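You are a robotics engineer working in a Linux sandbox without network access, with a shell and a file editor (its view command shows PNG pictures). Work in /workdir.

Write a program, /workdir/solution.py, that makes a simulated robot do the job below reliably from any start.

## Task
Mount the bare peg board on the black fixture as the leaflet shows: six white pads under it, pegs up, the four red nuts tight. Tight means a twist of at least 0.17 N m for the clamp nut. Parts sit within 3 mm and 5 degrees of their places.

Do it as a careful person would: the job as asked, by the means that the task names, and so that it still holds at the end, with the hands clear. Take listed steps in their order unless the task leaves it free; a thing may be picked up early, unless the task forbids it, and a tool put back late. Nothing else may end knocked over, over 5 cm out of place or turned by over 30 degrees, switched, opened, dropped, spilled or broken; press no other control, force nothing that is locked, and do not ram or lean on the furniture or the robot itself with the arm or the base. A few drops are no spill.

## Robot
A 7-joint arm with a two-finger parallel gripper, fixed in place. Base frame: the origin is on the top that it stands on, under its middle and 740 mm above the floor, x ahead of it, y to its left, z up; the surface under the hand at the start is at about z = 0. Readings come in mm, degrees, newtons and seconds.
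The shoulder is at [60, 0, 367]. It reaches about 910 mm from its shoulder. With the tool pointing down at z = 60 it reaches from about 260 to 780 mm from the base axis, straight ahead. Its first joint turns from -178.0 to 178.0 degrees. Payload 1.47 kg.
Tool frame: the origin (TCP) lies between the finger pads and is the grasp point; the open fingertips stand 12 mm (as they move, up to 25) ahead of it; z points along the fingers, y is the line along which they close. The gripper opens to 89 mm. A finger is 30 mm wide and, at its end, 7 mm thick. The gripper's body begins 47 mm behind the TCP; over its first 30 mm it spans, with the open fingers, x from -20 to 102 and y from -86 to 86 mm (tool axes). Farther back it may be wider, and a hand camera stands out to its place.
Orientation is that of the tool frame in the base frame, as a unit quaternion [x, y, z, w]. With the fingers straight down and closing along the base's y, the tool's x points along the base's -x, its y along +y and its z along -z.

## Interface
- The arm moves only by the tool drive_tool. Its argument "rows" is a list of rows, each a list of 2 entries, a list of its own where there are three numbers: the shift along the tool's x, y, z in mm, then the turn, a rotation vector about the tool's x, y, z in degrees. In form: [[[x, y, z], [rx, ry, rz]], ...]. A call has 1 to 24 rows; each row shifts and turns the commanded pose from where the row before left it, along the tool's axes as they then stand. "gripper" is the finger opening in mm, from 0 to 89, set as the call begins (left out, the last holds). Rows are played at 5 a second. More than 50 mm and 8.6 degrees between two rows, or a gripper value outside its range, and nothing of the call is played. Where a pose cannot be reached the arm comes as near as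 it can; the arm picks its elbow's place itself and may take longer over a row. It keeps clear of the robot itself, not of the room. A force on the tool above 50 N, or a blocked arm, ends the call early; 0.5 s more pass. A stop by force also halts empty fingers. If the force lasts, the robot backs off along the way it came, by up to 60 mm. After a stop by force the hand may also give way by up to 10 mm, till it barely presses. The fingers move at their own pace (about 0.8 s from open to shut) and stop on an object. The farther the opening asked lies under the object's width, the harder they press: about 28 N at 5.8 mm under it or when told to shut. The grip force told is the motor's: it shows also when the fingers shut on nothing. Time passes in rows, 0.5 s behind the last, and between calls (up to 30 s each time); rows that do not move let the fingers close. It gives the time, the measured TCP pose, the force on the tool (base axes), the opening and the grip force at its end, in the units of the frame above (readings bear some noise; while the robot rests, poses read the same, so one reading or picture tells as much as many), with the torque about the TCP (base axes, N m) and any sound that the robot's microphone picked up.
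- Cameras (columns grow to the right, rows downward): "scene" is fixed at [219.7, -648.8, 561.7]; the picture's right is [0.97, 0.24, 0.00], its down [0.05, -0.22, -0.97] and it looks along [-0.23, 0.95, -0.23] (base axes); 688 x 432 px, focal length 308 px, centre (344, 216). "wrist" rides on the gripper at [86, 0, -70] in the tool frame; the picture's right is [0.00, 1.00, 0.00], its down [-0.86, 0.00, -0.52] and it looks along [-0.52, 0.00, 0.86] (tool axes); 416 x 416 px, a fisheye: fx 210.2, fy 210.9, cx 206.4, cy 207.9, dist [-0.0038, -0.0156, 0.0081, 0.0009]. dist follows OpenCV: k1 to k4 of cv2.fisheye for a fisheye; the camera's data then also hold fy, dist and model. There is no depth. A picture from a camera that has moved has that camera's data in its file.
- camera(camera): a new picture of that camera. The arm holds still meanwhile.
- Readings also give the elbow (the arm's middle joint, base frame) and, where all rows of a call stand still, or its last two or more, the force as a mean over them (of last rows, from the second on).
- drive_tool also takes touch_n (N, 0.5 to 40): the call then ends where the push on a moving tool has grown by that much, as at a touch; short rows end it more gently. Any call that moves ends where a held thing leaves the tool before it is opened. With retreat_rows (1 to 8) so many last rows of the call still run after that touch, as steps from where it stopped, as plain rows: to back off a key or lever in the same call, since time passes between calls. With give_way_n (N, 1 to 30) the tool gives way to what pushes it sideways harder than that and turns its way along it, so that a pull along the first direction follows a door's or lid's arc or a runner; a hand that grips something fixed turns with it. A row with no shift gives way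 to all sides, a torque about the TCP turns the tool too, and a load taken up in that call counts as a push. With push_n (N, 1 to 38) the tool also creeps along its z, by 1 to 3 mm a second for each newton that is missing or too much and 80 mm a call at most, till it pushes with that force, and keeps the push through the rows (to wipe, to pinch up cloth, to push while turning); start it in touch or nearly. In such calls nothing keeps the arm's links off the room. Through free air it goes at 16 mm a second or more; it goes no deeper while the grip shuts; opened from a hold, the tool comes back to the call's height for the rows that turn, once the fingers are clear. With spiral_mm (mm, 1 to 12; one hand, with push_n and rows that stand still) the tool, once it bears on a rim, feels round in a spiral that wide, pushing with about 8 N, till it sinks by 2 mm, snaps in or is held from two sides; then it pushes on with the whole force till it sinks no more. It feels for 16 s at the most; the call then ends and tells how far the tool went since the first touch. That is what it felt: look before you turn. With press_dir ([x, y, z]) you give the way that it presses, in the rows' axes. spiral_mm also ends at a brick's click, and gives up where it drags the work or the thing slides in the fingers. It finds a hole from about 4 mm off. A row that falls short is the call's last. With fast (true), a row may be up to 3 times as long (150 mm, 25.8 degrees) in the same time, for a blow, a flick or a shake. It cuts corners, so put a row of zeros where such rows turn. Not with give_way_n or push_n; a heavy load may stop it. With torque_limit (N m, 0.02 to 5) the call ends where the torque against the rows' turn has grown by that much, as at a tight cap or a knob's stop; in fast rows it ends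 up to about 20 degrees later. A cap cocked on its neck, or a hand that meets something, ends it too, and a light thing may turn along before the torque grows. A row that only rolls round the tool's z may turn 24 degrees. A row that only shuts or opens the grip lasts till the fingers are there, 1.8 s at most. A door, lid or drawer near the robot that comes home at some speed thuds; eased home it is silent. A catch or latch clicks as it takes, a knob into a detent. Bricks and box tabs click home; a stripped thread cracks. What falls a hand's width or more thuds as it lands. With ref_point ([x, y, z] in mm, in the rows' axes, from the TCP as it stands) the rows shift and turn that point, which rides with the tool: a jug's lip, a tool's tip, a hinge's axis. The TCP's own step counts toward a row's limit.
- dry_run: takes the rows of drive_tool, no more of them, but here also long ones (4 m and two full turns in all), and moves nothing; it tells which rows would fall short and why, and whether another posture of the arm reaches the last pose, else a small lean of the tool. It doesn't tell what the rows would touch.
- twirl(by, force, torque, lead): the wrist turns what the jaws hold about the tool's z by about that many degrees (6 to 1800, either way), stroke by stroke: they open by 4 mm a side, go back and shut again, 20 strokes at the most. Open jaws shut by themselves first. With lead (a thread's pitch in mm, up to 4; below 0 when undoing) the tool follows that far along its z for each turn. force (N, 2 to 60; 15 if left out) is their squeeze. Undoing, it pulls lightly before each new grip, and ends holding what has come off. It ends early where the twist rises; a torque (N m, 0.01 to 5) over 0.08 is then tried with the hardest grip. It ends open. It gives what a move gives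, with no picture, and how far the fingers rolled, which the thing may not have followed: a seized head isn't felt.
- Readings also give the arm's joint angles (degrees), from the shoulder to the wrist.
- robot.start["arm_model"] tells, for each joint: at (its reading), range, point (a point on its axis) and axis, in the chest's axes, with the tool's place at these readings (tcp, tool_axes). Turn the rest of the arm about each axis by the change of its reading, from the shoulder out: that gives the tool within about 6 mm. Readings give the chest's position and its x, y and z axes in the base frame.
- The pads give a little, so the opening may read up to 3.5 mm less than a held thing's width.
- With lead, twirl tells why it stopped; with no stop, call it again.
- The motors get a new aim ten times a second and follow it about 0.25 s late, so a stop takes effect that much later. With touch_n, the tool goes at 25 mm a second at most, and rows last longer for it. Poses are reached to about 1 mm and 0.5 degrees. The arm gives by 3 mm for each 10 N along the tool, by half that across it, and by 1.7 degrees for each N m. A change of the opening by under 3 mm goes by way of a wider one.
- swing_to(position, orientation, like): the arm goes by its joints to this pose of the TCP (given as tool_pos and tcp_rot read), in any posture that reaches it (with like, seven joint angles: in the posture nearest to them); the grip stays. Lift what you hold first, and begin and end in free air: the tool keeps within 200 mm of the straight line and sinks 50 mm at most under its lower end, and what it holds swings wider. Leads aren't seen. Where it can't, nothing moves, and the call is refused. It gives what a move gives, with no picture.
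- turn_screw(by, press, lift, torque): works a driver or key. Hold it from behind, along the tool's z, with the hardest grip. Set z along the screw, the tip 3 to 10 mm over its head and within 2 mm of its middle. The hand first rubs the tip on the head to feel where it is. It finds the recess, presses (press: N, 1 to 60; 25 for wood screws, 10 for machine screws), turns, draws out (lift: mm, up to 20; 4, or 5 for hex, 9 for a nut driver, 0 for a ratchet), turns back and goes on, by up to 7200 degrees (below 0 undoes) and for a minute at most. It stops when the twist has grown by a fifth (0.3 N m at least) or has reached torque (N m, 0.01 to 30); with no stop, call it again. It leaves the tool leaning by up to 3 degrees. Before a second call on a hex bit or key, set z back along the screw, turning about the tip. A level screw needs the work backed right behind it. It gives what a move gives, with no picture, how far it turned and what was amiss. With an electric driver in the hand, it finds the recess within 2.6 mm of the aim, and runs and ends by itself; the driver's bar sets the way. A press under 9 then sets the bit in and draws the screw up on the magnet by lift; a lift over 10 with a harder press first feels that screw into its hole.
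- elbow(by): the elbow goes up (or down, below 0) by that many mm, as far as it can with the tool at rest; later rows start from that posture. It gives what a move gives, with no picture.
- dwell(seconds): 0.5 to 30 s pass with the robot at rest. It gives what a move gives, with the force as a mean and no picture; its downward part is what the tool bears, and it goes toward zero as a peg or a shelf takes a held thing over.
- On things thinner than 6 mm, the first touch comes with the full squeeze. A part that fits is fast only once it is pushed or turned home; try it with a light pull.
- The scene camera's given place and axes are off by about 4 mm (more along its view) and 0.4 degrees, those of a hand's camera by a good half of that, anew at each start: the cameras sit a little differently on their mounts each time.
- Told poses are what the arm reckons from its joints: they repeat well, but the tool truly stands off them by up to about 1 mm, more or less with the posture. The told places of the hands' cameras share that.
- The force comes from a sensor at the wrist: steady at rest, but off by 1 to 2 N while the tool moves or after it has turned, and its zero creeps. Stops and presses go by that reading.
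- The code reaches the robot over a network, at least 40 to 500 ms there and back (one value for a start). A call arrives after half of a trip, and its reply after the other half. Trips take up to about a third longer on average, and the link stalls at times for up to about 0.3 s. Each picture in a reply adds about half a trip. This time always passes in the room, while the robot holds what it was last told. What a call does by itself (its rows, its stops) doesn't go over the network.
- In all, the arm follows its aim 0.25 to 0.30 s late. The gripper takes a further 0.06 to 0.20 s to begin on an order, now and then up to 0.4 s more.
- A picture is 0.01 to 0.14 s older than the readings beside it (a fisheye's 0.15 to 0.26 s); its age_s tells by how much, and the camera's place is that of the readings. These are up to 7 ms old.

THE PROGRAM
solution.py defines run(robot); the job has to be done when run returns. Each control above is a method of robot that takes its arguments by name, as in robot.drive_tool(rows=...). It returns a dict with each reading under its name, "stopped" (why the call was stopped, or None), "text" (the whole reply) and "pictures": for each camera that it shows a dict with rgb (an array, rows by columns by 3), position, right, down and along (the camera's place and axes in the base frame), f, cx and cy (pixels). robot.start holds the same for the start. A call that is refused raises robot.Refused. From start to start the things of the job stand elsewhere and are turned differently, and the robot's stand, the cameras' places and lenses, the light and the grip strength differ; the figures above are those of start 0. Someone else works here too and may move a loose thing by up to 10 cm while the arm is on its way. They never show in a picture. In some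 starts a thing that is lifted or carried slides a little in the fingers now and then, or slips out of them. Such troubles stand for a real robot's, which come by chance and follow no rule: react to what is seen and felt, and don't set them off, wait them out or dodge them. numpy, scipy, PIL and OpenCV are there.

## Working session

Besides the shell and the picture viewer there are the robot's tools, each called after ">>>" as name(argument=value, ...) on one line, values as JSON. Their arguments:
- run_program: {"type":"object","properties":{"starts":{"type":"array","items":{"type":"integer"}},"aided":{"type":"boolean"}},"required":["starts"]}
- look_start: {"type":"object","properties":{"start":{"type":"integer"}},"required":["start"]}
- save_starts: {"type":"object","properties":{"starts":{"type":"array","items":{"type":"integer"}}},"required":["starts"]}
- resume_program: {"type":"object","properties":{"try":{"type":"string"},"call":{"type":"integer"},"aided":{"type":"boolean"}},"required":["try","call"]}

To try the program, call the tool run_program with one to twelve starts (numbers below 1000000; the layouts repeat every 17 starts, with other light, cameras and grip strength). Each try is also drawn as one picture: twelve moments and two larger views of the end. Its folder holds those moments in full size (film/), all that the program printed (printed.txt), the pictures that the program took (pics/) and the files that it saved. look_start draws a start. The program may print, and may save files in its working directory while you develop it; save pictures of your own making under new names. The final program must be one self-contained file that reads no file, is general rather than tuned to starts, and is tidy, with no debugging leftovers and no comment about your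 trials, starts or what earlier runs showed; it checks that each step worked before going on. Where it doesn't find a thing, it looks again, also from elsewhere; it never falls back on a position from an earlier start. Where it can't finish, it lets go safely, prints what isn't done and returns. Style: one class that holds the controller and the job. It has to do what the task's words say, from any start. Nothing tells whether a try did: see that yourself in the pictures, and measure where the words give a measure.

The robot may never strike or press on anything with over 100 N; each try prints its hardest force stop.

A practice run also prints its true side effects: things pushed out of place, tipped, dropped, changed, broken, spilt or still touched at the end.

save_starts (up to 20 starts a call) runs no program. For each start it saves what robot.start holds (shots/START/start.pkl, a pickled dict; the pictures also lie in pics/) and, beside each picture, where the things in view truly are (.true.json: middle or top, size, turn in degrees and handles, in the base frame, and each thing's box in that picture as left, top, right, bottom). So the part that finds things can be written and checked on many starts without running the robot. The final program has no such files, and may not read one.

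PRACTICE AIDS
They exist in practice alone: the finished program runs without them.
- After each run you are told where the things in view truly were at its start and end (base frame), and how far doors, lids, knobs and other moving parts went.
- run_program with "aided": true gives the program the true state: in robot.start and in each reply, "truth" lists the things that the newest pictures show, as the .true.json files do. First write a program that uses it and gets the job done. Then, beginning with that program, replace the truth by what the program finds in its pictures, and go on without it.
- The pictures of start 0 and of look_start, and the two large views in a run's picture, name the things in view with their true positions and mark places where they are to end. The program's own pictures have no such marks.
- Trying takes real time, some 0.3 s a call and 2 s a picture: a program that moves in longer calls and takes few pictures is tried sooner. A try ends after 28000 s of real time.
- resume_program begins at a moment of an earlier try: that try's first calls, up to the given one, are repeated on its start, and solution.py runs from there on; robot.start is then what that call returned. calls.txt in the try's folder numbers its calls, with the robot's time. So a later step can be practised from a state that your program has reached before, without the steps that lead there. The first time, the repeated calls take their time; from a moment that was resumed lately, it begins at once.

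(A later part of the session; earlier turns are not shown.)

```bash
cd /workdir; sed -n 860,1400p dev/prog.py
```

```text
            score[length(points - centre) < 100] = 0
            if self.view_board(Record(centre=centre, axes=np.eye(3))):
                self.block = solid(self.board.centre, yaw_of(self.board.axes), np.add(BLOCK, 2), 0, BLOCK[2])
                return
        raise RuntimeError("the board is not to be seen")

    # Loose parts

    def votes(self, view, kind):
        """Per pixel: 1 for this kind's colour, -1 for any other, 0 where the hand or a known part of it shows."""
        votes = np.float32(view.valid * (2 * colour_of(view, kind) - 1))
        mounted = [self.at(place, PLATE[2] + 7) for place in self.pads] if kind is PAD else [
            self.at(place, FACE_SEATED + 8) for place in self.nuts]
        for middle in mounted + [part.middle for part in self.loose if part.kind is kind]:
            cv2.fillConvexPoly(votes, silhouette(view, middle, UP, (kind.radius + 2, kind.height + 3)), 0, shift=3)
        return votes

    def inspect(self, kind, point, axis=UP):
        """Look round a point for parts of this kind, also for one that is tipped over or off the table.

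        Of the two ends of a tipped part, the one nearer to axis counts as its top.
        """
        if not self.stand_before(self.ground(point), (200, 250)):
            return
        view = self.look()
        points = self.ground(grid(point, np.eye(3), (130, 130), 2)) + 10 * UP
        strays = [middle for middle in blobs(view, self.votes(view, kind) > 0, points, kind.grip / 2 - 1.5)
                  if self.charted(self.clutter[2], middle) > 0 and not any(near(middle, d) for d in self.decoys)]
        for guess in strays[:2]:
            views = [self.look() for shift in circle(3) * 60 if self.stand_before(guess + shift, (150, 190, 230))]
            if len(views) < 2 or any(near(part.foot, guess) for part in self.loose):
                continue
            middle, top, share = fit_cylinder(views, [self.votes(view, kind) for view in views], guess, kind.bulk)
            foot = self.ground(middle)
            if share < 0.5 or not 2 < middle[2] - foot[2] < 32:
                self.decoys.append(guess)
                continue
            top = top if top @ (axis + 0.2 * UP) > 0 else -top
            self.enter(Record(kind=kind, foot=foot, middle=middle, axis=top, yaw=None, range=190, view=views[-1],
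                              body=post(foot, kind.radius + 2, 0, middle[2] + kind.radius)))
            return

    def grasps(self, part):
        """The best few ways to grip a part so that it can be set upright, as (cost, stance, opening)."""
        kind, tipped = part.kind, abs(part.axis[2]) < 0.95
        if tipped:
            headings, skews = np.degrees(np.arctan2(part.axis[1], part.axis[0])) + np.array([0, 180]), (0, -15, 15)
        elif kind is PAD and part.yaw is not None:
            headings, skews = part.yaw + kind.headings, (0, -10, 10, -20, 20)
        else:
            headings, skews = range(0, 360, 15), (0,)
        options = np.array(list(product(headings, skews, (0, 12, -12, 22, -22, 32, -32, 42, -40, 52))), float)
        stances = np.zeros((len(options), 6))
        stances[:, 3], stances[:, 4] = options[:, 0] + options[:, 1], options[:, 2]
        axes, tip, lean = axes_of(stances), fingertip(kind.grip), np.radians(options[:, 2])
        righted, tilt = righting(part.axis @ axes)
        shift = 8 * np.sign(lean) * (np.abs(righted - options[:, 2]) > 60)
        ahead = tip * np.sin(lean) - 15 * np.clip(options[:, 2] / 35, -1, 1) * np.cos(lean) + shift
        stances[:, :2] = part.middle[:2] - ahead[:, None] * unit(axes[:, :2, 0])
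        floor = max(part.foot[2], part.middle[2] - (kind.radius if tipped else kind.height / 2))
        stances[:, 2] = floor + np.where(lean, 2, kind.tip_height) + tip * np.cos(lean) + 15 * np.abs(np.sin(lean))
        hovers = backed(stances, 45)
        change = np.abs(wrap(stances[:, 3] - self.stance[3]))
        away = length(hovers[:, :3] - self.position) + change / 2 + np.abs(stances[:, 4] - self.stance[4])
        cost = (np.maximum(strain(stances), strain(hovers)) / 20 + away / 100 - 15 * (away < 12) + 3 * tilt
                + 40 * (lean != 0) + np.abs(options[:, 2]) / 2 + 4 * np.abs(options[:, 1])
                - 1000 * (part.axis is not UP))
        missed = [stance for foot, stance in self.misses if near(foot, part.foot)]
        for stance in missed:
            cost += 45 * (length(wrap(stances[:, 3:] - stance[3:])) < 25)
        usable = np.flatnonzero(np.isfinite(cost) & (len(missed) < 6))
        found = []
        for spare in (14, 8) if len(usable) else ():
            opening = spare + (2 * kind.radius if part.yaw is None else kind.grip)
            gap = np.min([self.clearance(backed(stances[usable], back), opening, part) for back in (0, 15, 30, 45)], 0)
            found += [(cost[k] - 2 * min(free, 7) - spare, stances[k], opening)
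                      for k, free in zip(usable, gap) if free > 0]
        return sorted(found, key=lambda grasp: grasp[0])[:3]

    def plans(self, kind):
        plans = [(*grasp, part) for part in self.loose if part.kind is kind for grasp in self.grasps(part)]
        return sorted(plans, key=lambda plan: plan[0])

    def search(self, kind):
        """Look over what is not yet searched, then over all the table again, until a part can be gripped."""
        for _ in range(2):
            for _ in range(24):
                room = self.unseen & (self.clutter[1] > 0) & (distance(self.cells + 70 * UP, self.fittings()) > 0)
                if room.sum() < 30:
                    break
                away = length(self.cells - self.plate.centre) + length(self.cells - self.position) / 2
                target = self.cells[peak(cv2.blur(np.float32(room), (25, 25)) * room * np.exp(-away / 200))]
                self.unseen &= length(self.cells - target) > 50
                self.inspect(kind, target)
                if self.plans(kind):
                    return
            self.unseen, self.decoys = length(self.cells - self.plate.centre) < 500, []
        raise RuntimeError(f"no {kind.name} is to be found within reach")

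    def last_look(self, part, stance, opening):
        """See a part from close by just before it is gripped; return that sighting, if any."""
        if part.view is not self.views[-1] or part.range > 190:
            if part.yaw is None:
                self.forget(part.foot)
                self.inspect(part.kind, part.foot, part.axis)
            elif (self.travel(backed(stance, 45), opening, stance) if -15 < stance[4] < 35 and part.axis is UP
                  and not any(near(foot, part.foot) for foot, _ in self.misses)
                  else self.stand_before(part.foot + 50 * unit((part.foot - SHOULDER) * [1, 1, 0]), (150, 175))):
                self.look()
        fresh = [seen for seen in self.loose if seen.view is self.views[-1] and seen.kind is part.kind]
        return next((seen for seen in fresh if near(seen.foot, part.foot)), None)

    def pick(self, kind):
        """Grip the handiest loose part, or search for one; remember a try that fails."""
        plans = self.plans(kind)
        if not plans:
            return self.search(kind)
        _, stance, opening, part = plans[0]
        seen = self.last_look(part, stance, opening)
        for _, stance, opening in self.grasps(seen)[:2] if seen else ():
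            if self.travel(backed(stance, 45), opening, stance):
                if self.close_on(seen, stance, opening):
                    self.misses = [miss for miss in self.misses if not near(miss[0], part.foot)]
                    return self.forget(seen.foot)
                break
            self.misses.append((part.foot, stance))
        self.misses.append((part.foot, stance))
        self.forget(part.foot)
        self.astray = Record(point=part.foot, axis=part.axis if part.yaw is None else UP)

    def close_on(self, part, stance, opening):
        """Go down round a part and shut the fingers; tell whether they hold it by its flanks."""
        kind = part.kind
        if self.follow([stance], 3, touch_n=5):
            self.grip(0)
            if kind.grip - 1.5 < self.width < 2 * kind.radius + 1.5:
                middle, axis = (part.middle - self.position) @ self.axes * [1, 0, 1], part.axis @ self.axes
                ready = part.axis is UP and not stance[4] and self.width < kind.square
                rim = middle + circle(8) * (kind.radius - 6)
                balls = np.c_[rim, np.full(8, 7.5)] if ready else np.r_[middle, kind.radius + 1][None]
                self.held = Record(kind=kind, grip=kind.grip, middle=middle, axis=axis, ready=ready, balls=balls)
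                return True
        self.release(opening)
        return False

    def held_slide(self):
        """How far the held part's bore lies along the fingers from where it was gripped; None if it is not there."""
        expected = self.position + self.axes @ (self.held.middle - (self.held.kind.hole - self.held.kind.height / 2) * UP)
        centre, contrast = dark_hole(self.snap(), expected, self.axes, 7)
        sound = self.held and contrast > 0.25 and length(centre - expected) < 3.5
        return (centre - expected) @ self.axes[:, 0] if sound else None

    def set_aside(self):
        """Put the held part down on a free spot, as near to upright as the hand can lean."""
        held, spots = self.held, self.cells[::5, ::5].reshape(-1, 3)
        opening = 2 * held.kind.radius + 10
        room = np.minimum(self.charted(self.clutter[0], spots), distance(spots + 10 * UP, self.solids()))
        reach = length(spots[:, :2] - SHOULDER[:2])
        good = (room > 40) & (reach > 300) & (reach < 640)
        spots, room = spots[good], room[good]
        lean, tilt = righting(held.axis)
        rest = np.abs([np.sin(np.radians(tilt)), np.cos(np.radians(tilt))]) @ [held.kind.radius, held.kind.height / 2]
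        order = np.argsort(length(spots - self.position) - 6 * np.minimum(room, 75))[:60:3]
        for spot, twist in product(spots[order], (wrap(self.stance[3] - azimuth(self.stance)), 0, 50, -50, 100, -100)):
            stance = np.r_[spot[:2], rest, azimuth(spot) + twist, lean, 0]
            axes = axes_of(stance)
            stance[:3] -= axes @ held.middle
            stance[2] = max(stance[2], 15 * abs(axes[2, 0]) - fingertip(held.grip) * axes[2, 2])
            above = shifted(stance, 25 * UP)
            if strain(stance) < 140 and self.clearance(stance[None], opening, load=False) > 4:
                if self.travel(above, onward=stance):
                    self.go_to_height(stance[2] - 5, 1.4, touch_n=3)
                    if self.held and self.position[2] < stance[2] + 10:
                        self.release(opening)
                        self.astray = Record(point=spot, axis=axes @ held.axis)
                if not self.held:
                    return
        raise RuntimeError(f"there is no room to put a {held.kind.name} down")

    def fetch(self, kind):
        """End with a part of this kind held upright and square."""
        for _ in range(40):
            if self.astray:
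                astray, self.astray = self.astray, None
                if self.width < kind.grip:
                    self.release(kind.grip + 14)
                self.inspect(kind, astray.point, astray.axis)
                self.doubt(astray.point)
            elif not self.held:
                self.pick(kind)
            elif self.held.ready:
                return
            else:
                self.set_aside()
        raise RuntimeError(f"no {kind.name} could be gripped")

    def stance_on(self, kind, place, height):
        """The upright stance over a post whose heading leaves most room and suits the wrist."""
        point = self.at(place, height)
        stances = np.array([[*point, self.plate.yaw + heading, 0, 0] for heading in kind.headings])
        room = np.minimum(self.clearance(stances, kind.grip + 12, load=False), 1)
        cost = np.abs(wrap(stances[:, 3] - azimuth(point) - kind.twist)) + strain(stances) / 100 - 50 * room
        return stances[cost.argmin()]

    def feel_down(self, kind, stance):
        """Lower the held part to a stance, feeling round for the bore where it catches; tell whether it is down."""
        self.go_to_height(stance[2] - 6, 1.4, touch_n=6)
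        for _ in range(3):
            if self.held and self.position[2] > stance[2] + kind.slack:
                self.read(self.robot.drive_tool(rows=[STILL] * 3, push_n=8, spiral_mm=4))
        return self.held and abs(self.position[2] - stance[2]) < kind.slack and near(self.position, stance[:3])

    def thread_on(self, kind, place):
        """Fetch a part and slide it down a pin or stud."""
        top = PIN_TOP if place in PINS else STUD_TOP
        for _ in range(6):
            self.fetch(kind)
            stance = self.stance_on(kind, place, kind.seat + self.held.middle[2] + kind.height / 2)
            above = shifted(stance, (top - kind.seat + 10) * UP)
            slide = self.held_slide() if self.travel(above, onward=stance) else None
            if slide is not None:
                aside = (self.held.middle[0] + slide) * axes_of(above)[:, 0]
                if self.follow([shifted(above, -aside - 5 * UP)], 10) and self.feel_down(kind, stance):
                    return
                self.go_to_height(above[2], 6)
            if self.held:
                self.held.ready = False
        raise RuntimeError(f"a {kind.name} does not go on")

    # The steps of the leaflet

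    def overview(self, span=200):
        if not self.stand_before(self.plate.centre, (span, span + 40), 0):
            raise RuntimeError("there is no way to look at the fixture")
        return self.look()

    def pad_sits(self, view, place):
        """Whether a pad is at this place with its flats turned as the leaflet shows."""
        centre = self.at(place, PLATE[2] + 10)
        top, around = (np.median(sample(view.grey, project(view, centre + circle(24) * r))) for r in (13.5, 23))
        return top > 1.6 * around and abs(wrap(hexagon(view, centre)[0] - self.plate.yaw, 60)) < 3.5

    def mount_pads(self):
        """Mount the middle pads, then the corner pads; one that does not sit is taken off and mounted again."""
        for places in (PINS, PINS + STUDS):
            for _ in range(8):
                for place in [place for place in places if place not in self.pads]:
                    self.thread_on(PAD, place)
                    self.pads.append(place)
                    self.release(PAD.grip + 12)
                view = self.overview()
                amiss = [place for place in self.pads if not self.pad_sits(view, place)]
                if not amiss:
                    break
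                self.pads.remove(amiss[0])
                self.astray = Record(point=self.at(amiss[0], 0), axis=UP)
            else:
                raise RuntimeError("the pads do not sit as the leaflet shows")

    def locate_board(self, view, guess, reach):
        """Measure the board's pose, searching ever wider round a guess; tell whether it shows."""
        searches = [((0,), (0,), range(-6, 7, 2)), ((0,), (0,), range(-90, 90, 3)),
                    ((0, -20, -40), (0, -8, 8), range(-30, 31, 4))]
        for lifts, tilts, turns in searches[1:] if reach > 20 else searches[:1]:
            matches = [match_board(view, guess.centre + lift * UP, guess.axes @ turn((roll, pitch, 0)) @ spin(yaw), reach)
                       for lift, roll, pitch, yaw in product(lifts, tilts, tilts, turns)]
            matches.sort(key=lambda match: -match[0])
            board = max((fit_board(view, *match[1:]) for match in matches[:len(matches) // 40 + 1]),
                        key=lambda fit: fit.score)
            if board.score > 0.42:
                self.board = board
                return True
        return False

    def view_board(self, guess):
        """Look for the board near a guess from several sides; return the view that shows it, if any."""
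        for span, twist in ((190, 0), (230, 60), (230, -60)):
            if self.stand_before(guess.centre, (span, span + 40, span + 80), twist):
                view = self.snap()
                if self.locate_board(view, guess, 120):
                    return view
        return None

    def recheck_board(self):
        view = self.view_board(self.board)
        if view is None:
            raise RuntimeError("the board is not to be seen")
        return view

    def board_seat(self, view):
        """The board's pose on the pads, judged by the plate's outline in the same view where that shows."""
        plate = self.fit_plate([view], (4, 3), False)
        if plate is None or length(plate.centre - self.plate.centre) > 3 or abs(plate.yaw - self.plate.yaw) > 1.2:
            plate = self.plate
        yaw = yaw_of(self.board.axes)
        return Record(centre=np.r_[plate.centre[:2], FACE_SEATED], axes=spin(yaw + wrap(plate.yaw - yaw, 180)))

    def board_sits(self, view):
        seat = self.board_seat(view)
        corners = grid(0, np.eye(3), (84, 56), 56).reshape(-1, 3)
        errors = self.board.centre - seat.centre + corners @ (self.board.axes - seat.axes).T
        return length(errors[:, :2]).max() < 3 and np.abs(errors[:, 2]).max() < 2.5

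    @staticmethod
    def board_grasp(board, side):
        """The stance that dips a corner of each leaning finger into two holes of an outer row."""
        frame = board.axes @ spin(side)
        axes = frame @ axes_of(np.array([0, 0, 0, 0, 25.0, 0]))
        corner = board.centre + frame @ [-5.7 - (56 if side % 180 else 84), 0, -2.5]
        return stance_of(corner - axes @ [-15, 0, fingertip(BOARD_GRIP)], axes)

    def grip_board(self, seat):
        """Take the board by the side from which the arm can best carry it; tell whether it is held."""
        def effort(side):
            ends = [shifted(self.board_grasp(board, side), 12 * UP) for board in (self.board, seat)]
            way = between(*ends, 20)
            return strain(way).max() + 40 * (side % 180 > 0) + 1000 * (self.clearance(way, 44).min() < 1)

        for side in sorted(range(0, 360, 90), key=effort)[:2]:
            stance = self.board_grasp(self.board, side)
            onward = between(shifted(stance, 12 * UP), self.board_grasp(seat, side), 60)
            if effort(side) < 1000 and self.travel(shifted(stance, 30 * UP), 44, onward=onward):
                break
        else:
            raise RuntimeError("the board is out of reach")
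        before = self.board.centre
        if not self.locate_board(self.snap(), self.board, 12) or length(self.board.centre - before) > 8:
            return False
        stance, normal = self.board_grasp(self.board, side), self.board.axes[:, 2]
        self.follow([shifted(stance, 5 * normal)], 10)
        self.follow([shifted(stance, -9 * normal)], 0.62, touch_n=1)
        if (stance[:3] - self.position) @ normal > 1.5:
            self.grip(0)
            if abs(self.width - BOARD_GRIP) < 2.5:
                points = grid(self.board.centre - 2 * UP, self.board.axes, (108, 81), 27).reshape(-1, 3)
                balls = np.c_[(points - self.position) @ self.axes, np.full(len(points), 3)]
                self.held = Record(kind=None, grip=self.width, balls=balls)
                return True
        self.drop_board()
        return False

    def drop_board(self):
        self.held = self.astray = None
        self.grip(44)
        self.go_to_height(self.position[2] + 30, 5)

    def carry_board(self, goal, pace, **options):
        """Move the held board to a pose, keeping track of where it is; tell whether it arrived."""
        offset, relative = (self.board.centre - self.position) @ self.axes, self.axes.T @ self.board.axes
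        axes = goal.axes @ relative.T
        stance = stance_of(goal.centre - axes @ offset, axes)
        arrived = self.follow([stance], pace, **options)
        self.board = Record(centre=self.position + self.axes @ offset, axes=self.axes @ relative)
        return arrived and self.held is not None

    def set_board(self, seat):
        """Lift the held board, carry it over the studs, line it up by sight and lower it on to the pads."""
        def over(board, height):
            return Record(centre=np.r_[board.centre[:2], height], axes=spin(yaw_of(board.axes)))

        near = length(self.board.centre[:2] - seat.centre[:2]) < 6
        height = self.board.centre[2] + 6 if near else FACE_ON_BLOCK + 14
        if not (self.carry_board(over(self.board, height), 2) and self.carry_board(over(seat, height), 12)):
            return
        for height in (min(height, STUD_TOP + 10), FACE_SEATED + 9):
            view = self.snap()
            if not (self.held and self.locate_board(view, self.board, 9)):
                return
            seat = self.board_seat(view)
            if not (self.carry_board(over(seat, self.board.centre[2]), 3)
                    and self.carry_board(over(seat, height), 1.5, touch_n=3)):
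                return
        self.carry_board(over(seat, FACE_SEATED - 4), 0.7, touch_n=3)

    def mount_board(self):
        self.recheck_board()
        self.traces.append(self.decks()[-1])
        for _ in range(6):
            yaw = yaw_of(self.board.axes)
            seat = Record(centre=self.at((0, 0), FACE_SEATED), axes=spin(yaw + wrap(self.plate.yaw - yaw, 180)))
            if self.grip_board(seat):
                self.set_board(seat)
                if self.held:
                    self.go_to_height(self.position[2] - 60, 1, touch_n=2)
                self.drop_board()
            if self.board_sits(self.recheck_board()):
                return
        raise RuntimeError("the board does not seat on the pads")

    def tighten(self):
        """Run the held nut down its stud until the twist stops it; tell whether it did."""
        height, lowest = self.position[2], FACE_SEATED + self.held.middle[2] + NUT.height / 2
        self.held = None
        for _ in range(4):
            stopped = self.read(self.robot.twirl(by=1200, force=15, torque=NUT_TORQUE, lead=THREAD_PITCH))
            if "rose to the torque" in (stopped or ""):
                return True
            height -= THREAD_PITCH * self.reply["fingers rolled"] / 360
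            self.go_to_height(max(height, lowest), 2, touch_n=3)
        return False

    def nut_is_down(self):
        """Feel with shut fingers whether the top of the nut under them is as low as on a clamped board."""
        self.grip(0)
        top = FACE_SEATED + NUT.height + fingertip(0)
        self.go_to_height(top + 9, 12)
        self.go_to_height(top - 4, 0.8, touch_n=2)
        error = self.position[2] - top
        self.release(WIDE)
        return abs(error) < 2.5

    def mount_nuts(self):
        for place in STUDS:
            for _ in range(3):
                self.thread_on(NUT, place)
                tight = self.tighten()
                self.release(NUT.grip + 14)
                if tight:
                    break
                self.astray = Record(point=self.position, axis=UP)
            self.nuts.append(place)
            if not (tight and self.nut_is_down()):
                raise RuntimeError("a nut does not clamp the board")

    def check_result(self):
        view = self.recheck_board()
        if not self.board_sits(view):
            raise RuntimeError("the board has left its seat")
        for place in STUDS:
            top = self.at(place, FACE_SEATED + NUT.height) + circle(16) * 8
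            if np.median(sample(view.red, project(view, top))) < 0.45:
                raise RuntimeError("a nut is missing")


def run(robot):
    PegBoardJob(robot).run()
```

```bash
cd /workdir; cat dev/log.py; cat dev/t_flip.py; cat dev/rp.py; cat dev/build.sh; wc runs/016_start*/printed.txt; ls runs/016_start2 runs/016_start2/pics | head -80
```

```text
# ---- development log (not part of the final program) ----
import pickle, time as _time, traceback
np.set_printoptions(precision=1, suppress=True, linewidth=220)
_LOG = []
class _Proxy:
    def __init__(s, r): s.r = r; s.start = r.start; s.Refused = r.Refused; s.n = 0; s.truth = r.start.get('truth'); _LOG.append(('start', None, r.start))
    def __getattr__(s, name):
        def call(**k):
            s.n += 1
            try: o = getattr(s.r, name)(**k)
            except s.r.Refused as x:
                print(f'    #{s.n} {name} REFUSED {x}'); _LOG.append((name, k, 'refused')); raise
            _LOG.append((name, k, o)); s.truth = o.get('truth') or s.truth
            opt = {a: b for a, b in k.items() if a not in ('rows', 'position', 'orientation', 'like')}
            if name == 'dry_run':
                if 'would fall short' in o: print(f'    #{s.n} dry_run short', str(o['would fall short'])[:200])
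            elif name == 'camera': print(f'    #{s.n} camera', *[f"{t['name'][-3:]}{t['centre']} yaw {t['yaw']} TILT {t['tilt']}" for t in o.get('truth') or [] if t['tilt'] > 2])
            elif o['stopped'] or name != 'drive_tool' or len(k['rows']) > 1:
                print(f"    #{s.n} {name[:5]} {len(k.get('rows', []))} {opt or ''} t={o['time']} p={o['tool_pos']} w={o['width']} g={o['grip_force']} F={o['ft_force']} j={np.round(o['joint angles']).astype(int).tolist()} {str(o['stopped'] or '')[:(400 if name == 'twirl' else 90)]} {o.get('fingers rolled', '')} {o.get('sound', '')}")
            return o
        return call
def _short(v):
    if isinstance(v, Record):
        if hasattr(v, 'picture'): return 'view'
        if hasattr(v, 'name'): return v.name
        if hasattr(v, 'foot'): return f'{v.kind.name}@{v.foot}'
        if hasattr(v, 'yaw'): return f'plate {v.centre} {v.yaw:.2f} mount {v.mount[:3]} {np.round(v.mount[3:]*10)}'
        if hasattr(v, 'axes'): return f'board {v.centre} {Rotation.from_matrix(v.axes).as_euler("ZYX", degrees=True)} {getattr(v, "score", 0):.2f}'
    if isinstance(v, list): return f'[{len(v)}]'
    if isinstance(v, np.ndarray) and v.size > 6: return '[..]'
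    if isinstance(v, float): return f'{v:.1f}'
    return str(v)
def _trace(name, after=None):
    f = getattr(PegBoardJob, name)
    def g(self, *a, **k):
        if name not in ('pad_error', 'fit_plate', 'held_slide', 'locate_board', 'board_sits', 'look', 'review', 'pad_sits'): print(f'>{name}', *map(_short, a))
        r = f(self, *a, **k)
        if r is not None or after or name in ('held_slide', 'pad_error', 'fit_plate'): print(f'<{name}', _short(r), after(self) if after else '')
        return r
    setattr(PegBoardJob, name, g)
def _loose(j): return ' '.join(f'{p.kind.name[0]}({p.foot[0]:.0f},{p.foot[1]:.0f}{"," + str(int(p.foot[2])) if p.foot[2] else ""}{"" if p.axis is UP else " AXIS" + str(np.round(p.axis * 10)) + " z%.0f" % p.middle[2]})' for p in j.loose)
for _n in ('fit_plate', 'search', 'close_on', 'held_slide', 'set_aside', 'thread_on', 'pad_error', 'inspect', 'feel_down', 'nut_is_down', 'pad_sits', 'board_sits', 'grip_board', 'set_board', 'tighten', 'unwind', 'pick', 'leave', 'recheck_board'):
    if hasattr(PegBoardJob, _n): _trace(_n)
_fc = fit_cylinder
def fit_cylinder(views, votes, guess, bulk):
    r = _fc(views, votes, guess, bulk); print('  fit_cylinder', guess, '->', r[0], np.round(r[1] * 100), round(r[2], 2)); return r
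_trace('locate_board', lambda j: _short(j.board)); _trace('look', _loose); _trace('review', _loose)
_travel = PegBoardJob.travel
def _tr(self, goal, *a, **k):
    r = _travel(self, goal, *a, **k)
    if not r: print('  travel FAILED', goal)
    return r
PegBoardJob.travel = _tr
def run(robot):
    t = _time.time()
    try: PegBoardJob(_Proxy(robot)).run()
    except Exception: print('CRASH', traceback.format_exc())
    print('real seconds', round(_time.time() - t))
    pickle.dump(_LOG, open('log.pkl', 'wb'))

def _test(self):
    self.survey()
    spot = self.spot
    for kind in (NUT, PAD):
        print('=========== make it upside down', kind.name)
        state = dict(fake=True)
        def faked(view, k):
            parts = spot(view, k)
            for p in parts:
                if state['fake'] and k is kind: p.axis = -UP
            return parts
        self.spot = faked
        for _ in range(4):
            self.pick(kind)
            if self.held: break
        state['fake'] = False
        for p in self.loose: p.axis = UP
        self.spot = spot
        self.set_aside()
        self.fetch(kind)
        print('=========== fetched', kind.name)
        self.snap()
        self.held.ready = False
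        self.set_aside(); a = self.astray; self.astray = None
        for sh in circle(3) * 60:
            self.stand_before(a.point + sh, (150, 190)); self.look()
def _run(self):
    try: _test(self)
    finally: self.leave()
PegBoardJob.run = _run
"""Rebuild views from a logged try."""
import sys,pickle,glob,os,re; sys.path.insert(0,'dev')
import numpy as np, cv2
from prog import *
np.set_printoptions(precision=2,suppress=True,linewidth=200)
def load(folder):
    L=pickle.load(open(f'{folder}/log.pkl','rb')); j=PegBoardJob(Record(start=L[0][2]))
    txt=open(f'{folder}/printed.txt').read()
    m=re.findall(r'<fit_plate plate \[(.*?)\] (\S+) mount \[(.*?)\] \[(.*?)\]',txt)[2]
    f=lambda s: np.array(s.split(),float)
    j.mount=np.r_[f(m[2]),f(m[3])/10]; j.plate=Record(centre=f(m[0]),yaw=float(m[1]),mount=j.mount)
    b=[t for t in L[0][2].get('truth',[]) if 'bare' in t['name']]
    c=j.plate.centre+spin(j.plate.yaw)@[275,0,0] if not b else np.array(b[0]['centre'])
    j.board=Record(centre=np.r_[c[:2],47.],axes=spin(j.plate.yaw)); j.block=solid(c,j.plate.yaw,np.add(BLOCK,2),0,45)
    j.cells=grid(j.plate.centre*[1,1,0],np.eye(3),(EXTENT,EXTENT),CELL)
    cams=[k for k,e in enumerate(L) if e[0]=='camera' and 'wrist' in e[2]['pictures']]
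    def V(k):
        j.read(L[k-1][2]); v=j.view_from(L[k][2]['pictures']['wrist']); j.develop(v); v.truth=L[k][2].get('truth',[]); v.k=k
        return v
    V(cams[0])
    return j,L,cams,V
#!/bin/sh
cd /workdir && cat dev/prog.py dev/log.py > solution.py && python -c "import solution" && echo built
  181  2589 16684 runs/016_start2/printed.txt
  248  3449 22557 runs/016_start6/printed.txt
  429  6038 39241 total
runs/016_start2:
calls.txt
film
film.png
log.pkl
pics
printed.txt
solution.py

runs/016_start2/pics:
000_scene.json
000_scene.png
000_wrist.json
000_wrist.png
006_wrist.json
006_wrist.png
011_wrist.json
011_wrist.png
017_wrist.json
017_wrist.png
022_wrist.json
022_wrist.png
027_wrist.json
027_wrist.png
032_wrist.json
032_wrist.png
036_wrist.json
036_wrist.png
041_wrist.json
041_wrist.png
046_wrist.json
046_wrist.png
055_wrist.json
055_wrist.png
060_wrist.json
060_wrist.png
083_wrist.json
083_wrist.png
087_wrist.json
087_wrist.png
092_wrist.json
092_wrist.png
096_wrist.json
096_wrist.png
113_wrist.json
113_wrist.png
118_wrist.json
118_wrist.png
125_wrist.json
125_wrist.png
135_wrist.json
135_wrist.png
139_wrist.json
139_wrist.png
145_wrist.json
145_wrist.png
161_wrist.json
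161_wrist.png
169_wrist.json
169_wrist.png
174_wrist.json
174_wrist.png
181_wrist.json
181_wrist.png
188_wrist.json
188_wrist.png
198_wrist.json
198_wrist.png
206_wrist.json
206_wrist.png
214_wrist.json
214_wrist.png
```

```bash
cd /workdir; cut -c1-210 runs/016_start2/printed.txt | head -330 | tail -270
```

```text
    #1 drive 2  t=2.3 p=[414.7, 53.0, 345.3] w=88.8 g=0.0 F=[-0.2, 0.0, -0.1] j=[84, -50, -57, 133, -41, 83, -135]   
    #2 swing 0  t=6.0 p=[355.6, 237.1, 345.3] w=88.8 g=0.3 F=[0.4, 0.0, -0.3] j=[39, -26, 0, 142, 0, 54, 0]   
    #3 drive 5 {'gripper': 89} t=8.0 p=[355.6, 237.0, 345.4] w=88.8 g=0.1 F=[0.3, -0.1, -0.1] j=[39, -26, 0, 142, 0, 54, 0]   
    #5 camera
<fit_plate plate [411.  290.1  12. ] -0.21 mount [-0.  0. -0.] [-0. -0. -0.] 
    #7 drive 19 {'gripper': 89} t=14.8 p=[478.1, 264.7, 345.4] w=88.8 g=0.2 F=[0.0, -0.2, 0.1] j=[46, 10, -18, 102, 11, 76, -136]   
    #9 camera
    #11 drive 24 {'gripper': 89} t=22.3 p=[423.7, 331.0, 345.2] w=88.8 g=0.1 F=[0.3, -0.1, -0.6] j=[50, -1, -4, 117, -10, 58, 55]   
    #12 drive 12 {'gripper': 89} t=25.6 p=[397.8, 361.6, 344.7] w=88.8 g=0.2 F=[0.2, 0.1, -0.2] j=[60, 9, -10, 102, -6, 75, 132]   
    #14 camera
<fit_plate plate [410.3 290.2  12. ] -0.51 mount [ 0.4  0.8 -3.7] [-2. -2.  2.] 
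<review None 
    #16 drive 7 {'gripper': 89} t=30.0 p=[447.7, 311.6, 140.7] w=88.8 g=0.1 F=[0.1, 0.2, -0.4] j=[53, 26, -12, 115, -4, 46, 133]   
    #18 camera
    #20 drive 13 {'gripper': 89} t=35.3 p=[268.9, 335.2, 101.4] w=88.8 g=0.2 F=[0.2, 0.2, -0.4] j=[60, 14, -1, 146, -29, 19, 98]   
    #22 camera
    #24 drive 9 {'gripper': 89} t=39.9 p=[423.0, 276.4, 116.1] w=88.8 g=0.0 F=[0.3, -0.1, -0.5] j=[20, 18, 15, 140, -17, 13, 13]   
    #26 camera
    #28 drive 5 {'gripper': 89} t=43.6 p=[303.0, 190.5, 91.4] w=88.8 g=0.2 F=[0.5, 0.0, -0.6] j=[36, 6, -6, 168, -30, -4, 22]   
    #30 camera
    #32 drive 10 {'gripper': 89} t=48.4 p=[478.9, 167.1, 100.3] w=88.8 g=0.0 F=[0.1, 0.1, -0.6] j=[-32, 31, 47, 134, -31, 25, -51]   
    #34 camera
    #36 drive 12 {'gripper': 89} t=53.5 p=[420.5, 272.8, 141.2] w=88.8 g=0.0 F=[0.0, -0.1, -0.4] j=[-28, 41, 65, 124, -39, 51, -104]   
    #38 camera
<fit_plate plate [410.6 289.6  12. ] -0.01 mount [-0.1 -1.6 -0.5] [-3. -1. -2.] 
<review None 
>unwind
    #39 drive 19  t=60.2 p=[410.3, 290.3, 200.6] w=88.8 g=0.1 F=[0.2, -0.3, -0.5] j=[-11, 13, 51, 130, -14, 43, 10]   
    #40 drive 5  t=62.1 p=[410.4, 290.5, 345.1] w=88.8 g=0.1 F=[0.3, -0.2, -0.5] j=[-15, -6, 53, 118, 5, 66, -4]   
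    #41 swing 0  t=64.2 p=[354.4, 243.2, 345.2] w=88.8 g=0.1 F=[-0.1, -0.1, -0.4] j=[40, -25, 0, 141, 0, 54, 0]   
    #43 drive 9 {'gripper': 89} t=67.2 p=[598.0, 258.1, 153.4] w=88.8 g=0.1 F=[0.2, -0.2, -0.5] j=[30, 31, -4, 108, 4, 32, -2]   
    #45 camera
<locate_board True board [685.7 289.4  47. ] [-0.1  0.2  0.2] 0.77
<review None p(210,321) n(279,372) n(577,319) p(287,156) p(276,217) p(500,162) n(587,250) p(326,61)
=========== make it upside down nut
>pick nut
    #47 drive 10 {'gripper': 37.4} t=76.1 p=[279.6, 371.9, 75.2] w=37.2 g=0.0 F=[0.5, -0.3, -0.5] j=[67, 23, -7, 136, 8, 20, 69]   
    #49 camera
<look view p(210,321) n(577,319) p(287,156) p(276,217) p(500,162) n(587,250) p(326,61) n(278,372 AXIS[ -0.  -0. -10.] z8)
    #51 drive 24 {'gripper': 37.4} t=84.0 p=[282.7, 355.8, 84.4] w=37.2 g=0.1 F=[0.2, 0.1, -0.5] j=[59, 28, 9, 124, -37, 50, -28]   
    #52 drive 9 {'gripper': 37.4} t=86.7 p=[238.0, 382.8, 64.9] w=37.2 g=0.1 F=[-0.1, 0.1, -0.2] j=[74, 31, 7, 130, -67, 48, -26]   
>close_on nut@[278.4 371.9   0. ] [266.3 375.1  30.7 165.  -40.    0. ] 37.4
    #53 drive 17 {'touch_n': 5} t=91.0 p=[266.1, 374.8, 30.5] w=37.2 g=0.0 F=[-0.1, 0.0, -0.1] j=[72, 36, 4, 128, -73, 45, -23]   
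    #54 drive 5 {'gripper': 0} t=93.2 p=[266.0, 374.9, 30.6] w=23.2 g=28.0 F=[0.0, -0.1, 0.4] j=[72, 36, 4, 128, -73, 45, -23]   
<close_on True 
>set_aside
    #55 dry_run short row 24 (row 24: the arm would meet the robot's body; short by 16.0 mm and 0.0 degrees; another posture of the arm reaches the last pose)
    #56 dry_run short row 24 (row 24: the arm would meet the robot's body; short by 21.0 mm and 0.0 degrees; another posture of the arm reaches the last pose)
    #57 dry_run short row 24 (row 24: the arm would meet the robot's body; short by 20.0 mm and 0.0 degrees; no clear posture reaches the last pose from here; it does with the tool turned by [4.0, 9.0, 12.0] de
  travel FAILED [222.1 388.8  52.2  67.4  52.    0. ]
    #59 drive 21  t=99.7 p=[241.6, 389.6, 52.2] w=23.2 g=27.7 F=[0.4, -0.3, 0.0] j=[-22, 70, 51, 145, -21, -4, -87]   
    #60 drive 23 {'touch_n': 3} t=104.5 p=[242.5, 389.0, 27.1] w=23.2 g=27.9 F=[0.2, 0.3, 0.6] j=[-20, 74, 48, 142, -22, -5, -89] stopped in row 20: the force on the tool changed by as much as was asked; the co
    #61 drive 5 {'gripper': 35.0} t=106.9 p=[242.5, 389.1, 27.1] w=35.2 g=0.1 F=[-0.1, 0.1, 0.1] j=[-20, 74, 48, 142, -22, -5, -89]   
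    #62 drive 4  t=108.6 p=[254.2, 364.1, 48.7] w=35.2 g=0.1 F=[-0.1, 0.1, 0.0] j=[-28, 70, 51, 146, -23, -1, -89]   
>inspect nut [231.  410.1   0. ] [-0.5  0.9  0. ]
    #64 drive 10 {'gripper': 89} t=111.9 p=[240.3, 338.7, 116.9] w=88.8 g=0.0 F=[-0.4, 0.0, -0.1] j=[20, 10, 38, 154, 1, 11, -41]   
    #66 camera nut[231.0, 410.0, 12.0] yaw -153.0 TILT 90
<look view n(577,319) p(287,156) p(276,217) p(500,162) n(587,250) p(326,61) p(210,322) p(139,459)
    #68 drive 3 {'gripper': 89} t=115.4 p=[269.6, 390.1, 76.0] w=88.8 g=0.0 F=[0.0, -0.1, 0.0] j=[36, 25, 21, 140, -13, 9, -30]   
    #70 camera nut[231.0, 410.0, 12.0] yaw -153.0 TILT 90
<look view n(577,319) p(287,156) p(276,217) p(500,162) n(587,250) p(326,61) p(210,322) p(139,460)
    #72 drive 4 {'gripper': 89} t=119.1 p=[189.9, 339.5, 76.2] w=88.8 g=0.1 F=[0.1, 0.3, -0.1] j=[36, 17, 25, 156, -15, 1, -30]   
    #74 camera nut[231.0, 410.0, 12.0] yaw -153.0 TILT 90
<look view n(577,319) p(287,156) p(276,217) p(500,162) n(587,250) p(326,61) p(210,322) p(139,460)
    #76 drive 4 {'gripper': 89} t=122.9 p=[261.4, 286.0, 76.1] w=88.8 g=0.1 F=[0.0, 0.1, -0.1] j=[20, 16, 27, 159, -12, 0, -32]   
    #78 camera nut[231.0, 410.0, 12.0] yaw -153.0 TILT 90
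<look view n(577,319) p(287,156) p(276,217) p(500,162) n(587,250) p(326,61) p(139,460) p(210,322) n(91,302)
  fit_cylinder [231.  410.1  10. ] -> [232.6 409.6  11.7] [-46.  88. -12.] 0.81
>pick nut
    #80 drive 10 {'gripper': 39.0} t=128.9 p=[212.7, 446.2, 65.2] w=38.4 g=0.0 F=[-0.3, 0.1, -0.3] j=[73, 50, 11, 92, -31, 77, -18]   
>close_on nut@[232.6 409.6   0. ] [226.7 420.7  30.7 117.9 -40.    0. ] 39.0
    #81 drive 17 {'touch_n': 5} t=133.3 p=[226.3, 421.0, 30.6] w=38.4 g=0.0 F=[-0.1, 0.0, 0.0] j=[71, 51, 10, 96, -33, 71, -17]   
    #82 drive 5 {'gripper': 0} t=135.5 p=[226.2, 421.1, 30.6] w=23.2 g=27.9 F=[0.0, 0.0, -0.1] j=[71, 51, 10, 96, -33, 71, -17]   
<close_on True 
>set_aside
    #84 drive 20  t=140.7 p=[239.7, 392.6, 52.2] w=23.2 g=28.0 F=[0.3, 0.0, 0.1] j=[-22, 72, 48, 143, -41, -4, -70]   
    #85 drive 23 {'touch_n': 3} t=145.8 p=[240.0, 392.3, 27.2] w=23.2 g=27.9 F=[0.2, 0.0, 0.5] j=[-20, 75, 45, 140, -42, -5, -72] stopped in row 21: the force on the tool changed by as much as was asked; the co
    #86 drive 5 {'gripper': 35.0} t=147.9 p=[240.0, 392.3, 27.2] w=35.2 g=0.1 F=[0.0, 0.0, -0.2] j=[-20, 75, 45, 140, -42, -6, -72]   
    #87 drive 4  t=149.5 p=[252.0, 367.7, 48.6] w=35.2 g=0.1 F=[-0.2, 0.1, -0.1] j=[-29, 73, 48, 144, -43, 0, -73]   
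>inspect nut [231.  410.1   0. ] [-0.   0.1  1. ]
    #89 drive 10 {'gripper': 89} t=152.7 p=[240.7, 338.1, 116.8] w=88.3 g=0.0 F=[0.0, -0.1, -0.2] j=[6, 13, 50, 153, -15, 11, -29]   
    #91 camera nut[231.0, 410.0, 8.0] yaw -84.0 TILT 180
<look view n(577,319) p(287,156) p(276,217) p(500,162) n(587,250) p(326,61) p(139,460) p(210,322) n(91,302) n(232,410)
>pick nut
    #93 drive 5 {'gripper': 37.4} t=157.6 p=[90.9, 301.1, 76.1] w=37.6 g=0.1 F=[0.2, 0.1, -0.3] j=[45, 11, 32, 161, -31, 11, 17]   
    #95 camera nut[231.0, 410.0, 8.0] yaw -84.0 TILT 180
<look view n(577,319) p(287,156) p(276,217) p(500,162) n(587,250) p(326,61) p(139,460) n(232,410) p(210,322) n(92,303)
    #97 drive 2 {'gripper': 37.4} t=161.1 p=[91.5, 303.0, 74.8] w=37.6 g=0.1 F=[0.0, -0.2, -0.3] j=[45, 12, 31, 160, -32, 11, 17]   
>close_on nut@[ 91.6 302.5   0. ] [ 91.6 302.5  30.4  90.    0.    0. ] 37.4
    #98 drive 16 {'touch_n': 5} t=165.2 p=[92.0, 303.0, 30.9] w=37.6 g=0.0 F=[-0.2, 0.1, 0.1] j=[64, 23, 8, 155, -53, 4, 35]   
    #99 drive 5 {'gripper': 0} t=167.5 p=[91.9, 302.9, 30.9] w=24.8 g=27.3 F=[-0.1, 0.1, 0.3] j=[64, 23, 8, 155, -53, 4, 35]   
<close_on True 
=========== fetched nut
    #101 camera nut[231.0, 410.0, 8.0] yaw -84.0 TILT 180
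>set_aside
    #103 drive 4  t=171.0 p=[110.5, 310.3, 55.9] w=24.8 g=28.0 F=[0.0, 0.0, -0.2] j=[51, 18, 21, 156, -41, 9, 24]   
    #104 drive 23 {'touch_n': 3} t=175.8 p=[111.1, 310.7, 31.1] w=24.8 g=28.0 F=[0.0, -0.2, 0.8] j=[60, 24, 10, 154, -50, 5, 32] stopped in row 20: the force on the tool changed by as much as was asked; the com
    #105 drive 5 {'gripper': 35.0} t=177.9 p=[111.1, 310.7, 31.1] w=34.8 g=0.0 F=[0.1, 0.2, 0.1] j=[60, 24, 10, 154, -50, 5, 32]   
    #106 drive 4  t=179.6 p=[110.9, 310.3, 65.8] w=34.8 g=0.0 F=[0.0, 0.2, 0.3] j=[46, 15, 26, 158, -36, 11, 20]   
    #108 drive 3 {'gripper': 89} t=181.6 p=[124.2, 290.7, 66.1] w=88.8 g=0.1 F=[0.2, -0.2, 0.1] j=[99, 16, -34, 165, -52, -14, 41]   
    #110 camera nut[231.0, 410.0, 8.0] yaw -84.0 TILT 180
<look view n(577,319) p(287,156) p(276,217) p(500,162) n(587,250) p(326,61) p(139,460) p(210,322) n(232,410) n(112,310)
    #112 drive 5 {'gripper': 89} t=185.6 p=[53.0, 257.0, 82.4] w=88.8 g=0.1 F=[0.2, 0.3, 0.1] j=[44, 3, 44, 167, -10, 15, 7]   
    #114 camera nut[231.0, 410.0, 8.0] yaw -84.0 TILT 180
<look view n(577,319) p(287,156) p(276,217) p(500,162) n(587,250) p(326,61) p(139,460) p(210,322) n(232,410) n(112,310)
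    #116 drive 24 {'gripper': 89} t=193.2 p=[300.2, 260.1, 61.2] w=88.8 g=0.1 F=[0.1, 0.1, 0.3] j=[8, 22, 28, 152, -35, 8, -36]   
    #117 drive 10 {'gripper': 89} t=196.2 p=[210.2, 236.6, 66.1] w=88.8 g=0.2 F=[0.1, 0.1, 0.5] j=[-17, 23, 54, 161, -44, 16, -83]   
    #119 camera nut[231.0, 410.0, 8.0] yaw -84.0 TILT 180
<look view n(577,319) p(287,156) p(276,217) p(500,162) n(587,250) p(326,61) p(139,460) n(232,410) p(210,322) n(112,310)
=========== make it upside down pad
>pick pad
    #121 drive 15 {'gripper': 45.0} t=203.6 p=[209.7, 321.7, 71.8] w=45.1 g=0.0 F=[0.1, -0.2, 0.0] j=[40, 17, 21, 151, -24, 14, 16]   
>close_on pad@[209.5 321.6   0. ] [209.5 321.6  26.7  66.9   0.    0. ] 45.0
    #122 drive 17 {'touch_n': 5} t=207.9 p=[210.0, 322.0, 26.6] w=45.1 g=0.0 F=[0.1, 0.3, -0.2] j=[50, 27, 9, 148, -33, 7, 23]   
    #123 drive 5 {'gripper': 0} t=210.2 p=[210.0, 321.9, 26.6] w=30.8 g=27.9 F=[0.0, 0.2, -0.1] j=[50, 27, 9, 148, -33, 7, 23]   
<close_on True 
>set_aside
    #125 drive 7  t=212.8 p=[211.1, 310.8, 52.2] w=30.8 g=28.3 F=[0.1, 0.2, -0.2] j=[43, 20, 14, 152, -30, 10, 20]   
    #126 drive 23 {'touch_n': 3} t=217.7 p=[211.4, 310.8, 26.6] w=30.8 g=28.0 F=[0.0, 0.0, 0.0] j=[50, 26, 7, 150, -34, 6, 24] stopped in row 21: the force on the tool changed by as much as was asked; the comma
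    #127 drive 5 {'gripper': 46} t=220.0 p=[211.4, 310.7, 26.5] w=46.0 g=0.0 F=[-0.1, 0.0, -0.2] j=[50, 26, 7, 150, -34, 6, 24]   
    #128 drive 4  t=221.6 p=[211.0, 310.7, 61.6] w=46.0 g=0.1 F=[0.1, 0.0, -0.1] j=[41, 18, 17, 152, -27, 12, 18]   
>inspect pad [211.  310.1   0. ] [-0.  0.  1.]
    #130 drive 10 {'gripper': 89} t=224.9 p=[251.5, 249.7, 116.6] w=88.8 g=0.1 F=[-0.1, 0.0, 0.0] j=[-47, 12, 90, 163, -9, 16, -73]   
    #132 camera nut[231.0, 410.0, 8.0] yaw -84.0 TILT 180
<look view n(577,319) p(287,156) p(276,217) p(500,162) n(587,250) p(326,61) p(139,460) n(232,410) n(112,310) p(211,310)
>unwind
    #133 drive 14  t=230.4 p=[410.0, 288.6, 200.4] w=88.8 g=0.1 F=[-0.1, 0.1, -0.1] j=[-71, -24, 108, 129, 31, 48, -23]   
    #134 drive 5  t=232.2 p=[410.0, 288.7, 345.3] w=88.8 g=0.0 F=[0.2, -0.1, 0.0] j=[-43, -18, 75, 118, 19, 68, -15]   
    #135 swing 0  t=234.9 p=[355.0, 243.3, 345.3] w=88.8 g=0.2 F=[-0.1, 0.2, 0.4] j=[39, -25, 0, 141, 0, 54, 0]   
    #137 drive 8 {'gripper': 89} t=237.7 p=[324.6, 206.3, 87.5] w=88.8 g=0.1 F=[0.1, 0.2, 0.1] j=[49, 10, -4, 158, 56, 7, -84]   
    #139 camera nut[231.0, 410.0, 8.0] yaw -84.0 TILT 180
<look view n(577,319) p(287,156) p(500,162) n(587,250) p(326,61) p(139,460) n(232,410) n(112,310) p(211,310) p(276,217)
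    #141 drive 14 {'gripper': 89} t=243.6 p=[240.5, 153.0, 88.1] w=88.8 g=0.0 F=[0.2, 0.1, 0.0] j=[42, -1, 13, 171, 84, 4, -108]   
    #143 camera nut[231.0, 410.0, 8.0] yaw -84.0 TILT 180
<look view n(577,319) p(500,162) n(587,250) p(326,61) p(139,460) n(232,410) n(112,310) p(286,156) p(211,310) p(276,218)
>unwind
    #144 drive 12  t=248.7 p=[410.9, 288.8, 199.0] w=88.8 g=0.0 F=[0.2, -0.2, 0.0] j=[77, 10, -38, 130, 10, 42, -7]   
    #145 drive 5  t=250.5 p=[410.6, 289.8, 344.7] w=88.8 g=0.0 F=[0.1, 0.1, 0.0] j=[77, -4, -37, 118, -3, 66, 2]   
    #146 swing 0  t=252.5 p=[354.6, 243.6, 345.4] w=88.8 g=0.0 F=[0.3, 0.2, 0.2] j=[39, -25, 0, 141, 0, 54, 0]   
  travel FAILED [310.  108.6  88.2  61.1  10.    0. ]
    #148 drive 9 {'gripper': 89} t=255.6 p=[346.8, 98.7, 87.6] w=88.8 g=0.0 F=[0.2, 0.1, 0.2] j=[57, 8, -34, 160, 56, 16, -122]   
    #150 camera nut[231.0, 410.0, 8.0] yaw -84.0 TILT 180
<look view n(577,319) p(500,162) n(587,250) p(139,460) n(232,410) n(112,310) p(211,310) p(326,61) p(276,217) p(287,156)
  fit_cylinder [315.  224.1  22. ] -> [395.1 222.7  13.4] [  7. -54. -84.] 0.0
>pick pad
    #152 drive 11 {'gripper': 45.0} t=262.6 p=[287.3, 155.9, 71.6] w=44.9 g=0.1 F=[-0.1, -0.1, 0.1] j=[91, 13, -43, 164, 50, 11, -27]   
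>close_on pad@[286.7 156.    0. ] [286.7 156.   26.7  25.9   0.    0. ] 45.0
    #153 drive 16 {'touch_n': 5} t=266.7 p=[287.6, 156.0, 26.5] w=44.9 g=0.0 F=[0.0, 0.1, 0.0] j=[74, 26, -23, 155, 83, 10, -55]   
    #154 drive 5 {'gripper': 0} t=269.0 p=[287.6, 155.7, 26.4] w=30.8 g=27.7 F=[0.1, 0.0, 0.2] j=[74, 26, -23, 155, 83, 10, -55]   
<close_on True 
=========== fetched pad
    #156 camera nut[231.0, 410.0, 8.0] yaw -84.0 TILT 180
>set_aside
    #158 drive 10  t=273.8 p=[391.7, 129.9, 50.8] w=30.8 g=28.1 F=[0.0, -0.1, 0.0] j=[70, 29, -39, 146, 59, 21, -35]   
    #159 drive 23 {'touch_n': 3} t=278.6 p=[392.6, 130.0, 26.4] w=30.8 g=28.0 F=[0.3, -0.1, 0.5] j=[65, 33, -32, 143, 66, 19, -41] stopped in row 20: the force on the tool changed by as much as was asked; the c
    #160 drive 5 {'gripper': 46} t=280.9 p=[392.5, 130.2, 26.3] w=46.0 g=0.0 F=[0.1, 0.0, 0.1] j=[65, 33, -32, 143, 66, 19, -41]   
    #161 drive 4  t=282.6 p=[392.1, 129.9, 61.3] w=46.0 g=0.0 F=[0.3, 0.0, -0.3] j=[72, 26, -41, 147, 55, 21, -32]   
    #163 drive 4 {'gripper': 89} t=284.6 p=[355.3, 149.6, 66.4] w=88.8 g=0.0 F=[0.2, 0.0, 0.2] j=[62, 19, -20, 152, 89, 3, -71]   
    #165 camera nut[231.0, 410.0, 8.0] yaw -84.0 TILT 180
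<look view n(577,319) n(587,250) p(139,460) n(232,410) n(112,310) p(211,310) p(326,61) p(276,217) p(500,162) p(391,130)
>unwind
    #166 drive 6  t=288.5 p=[410.2, 289.8, 199.9] w=88.8 g=0.0 F=[0.2, -0.1, -0.1] j=[100, 17, -62, 129, 21, 45, -16]   
    #167 drive 5  t=290.4 p=[411.2, 289.8, 344.9] w=88.8 g=0.1 F=[0.2, -0.2, -0.2] j=[113, -10, -70, 117, -10, 67, 8]   
    #168 swing 0  t=292.9 p=[354.4, 244.0, 344.9] w=88.8 g=0.1 F=[0.0, -0.1, -0.2] j=[39, -25, 0, 141, 0, 54, 0]   
    #170 drive 12 {'gripper': 89} t=296.8 p=[272.4, 170.8, 65.9] w=88.8 g=0.1 F=[0.3, -0.2, -0.3] j=[8, 11, 24, 162, -74, 14, 139]   
    #172 camera nut[231.0, 410.0, 8.0] yaw -84.0 TILT 180
<look view n(577,319) n(587,250) p(139,460) n(232,410) n(112,310) p(211,310) p(500,162) p(276,217) p(391,129) p(326,61)
>unwind
    #173 drive 12  t=301.9 p=[411.8, 288.8, 199.7] w=88.8 g=0.0 F=[0.1, -0.2, -0.2] j=[-11, 12, 51, 130, -14, 43, 11]   
    #174 drive 5  t=303.8 p=[410.8, 288.8, 345.0] w=88.8 g=0.0 F=[0.3, -0.2, -0.1] j=[-14, -6, 52, 118, 5, 66, -4]   
    #175 swing 0  t=305.9 p=[354.5, 242.9, 345.1] w=88.8 g=0.1 F=[0.4, -0.1, 0.0] j=[39, -25, 0, 141, 0, 54, 0]   
    #177 drive 10 {'gripper': 89} t=309.2 p=[352.1, 99.5, 66.4] w=88.8 g=0.0 F=[0.5, 0.1, -0.1] j=[13, 14, -4, 157, -81, 4, 108]   
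    #179 camera nut[231.0, 410.0, 8.0] yaw -84.0 TILT 180
<look view n(577,319) n(587,250) p(139,460) n(232,410) n(112,310) p(211,310) p(276,217) p(326,61) p(500,161) p(392,129)
>leave
>unwind
    #180 drive 11  t=314.0 p=[410.8, 290.2, 199.8] w=88.8 g=0.2 F=[0.2, -0.1, -0.1] j=[1, 10, 39, 130, -10, 43, 7]   
    #181 drive 5  t=315.9 p=[410.4, 290.2, 345.6] w=88.8 g=0.1 F=[0.4, 0.0, -0.4] j=[0, -4, 39, 118, 3, 66, -2]   
    #182 swing 0  t=317.8 p=[354.2, 243.5, 345.2] w=88.8 g=0.1 F=[0.2, 0.1, 0.1] j=[39, -25, 0, 141, 0, 54, 0]   
    #184 drive 5 {'gripper': 89} t=320.1 p=[411.2, 290.1, 200.0] w=88.8 g=0.0 F=[0.1, 0.0, -0.1] j=[38, 8, 1, 130, 0, 42, 0]   
real seconds 332
```

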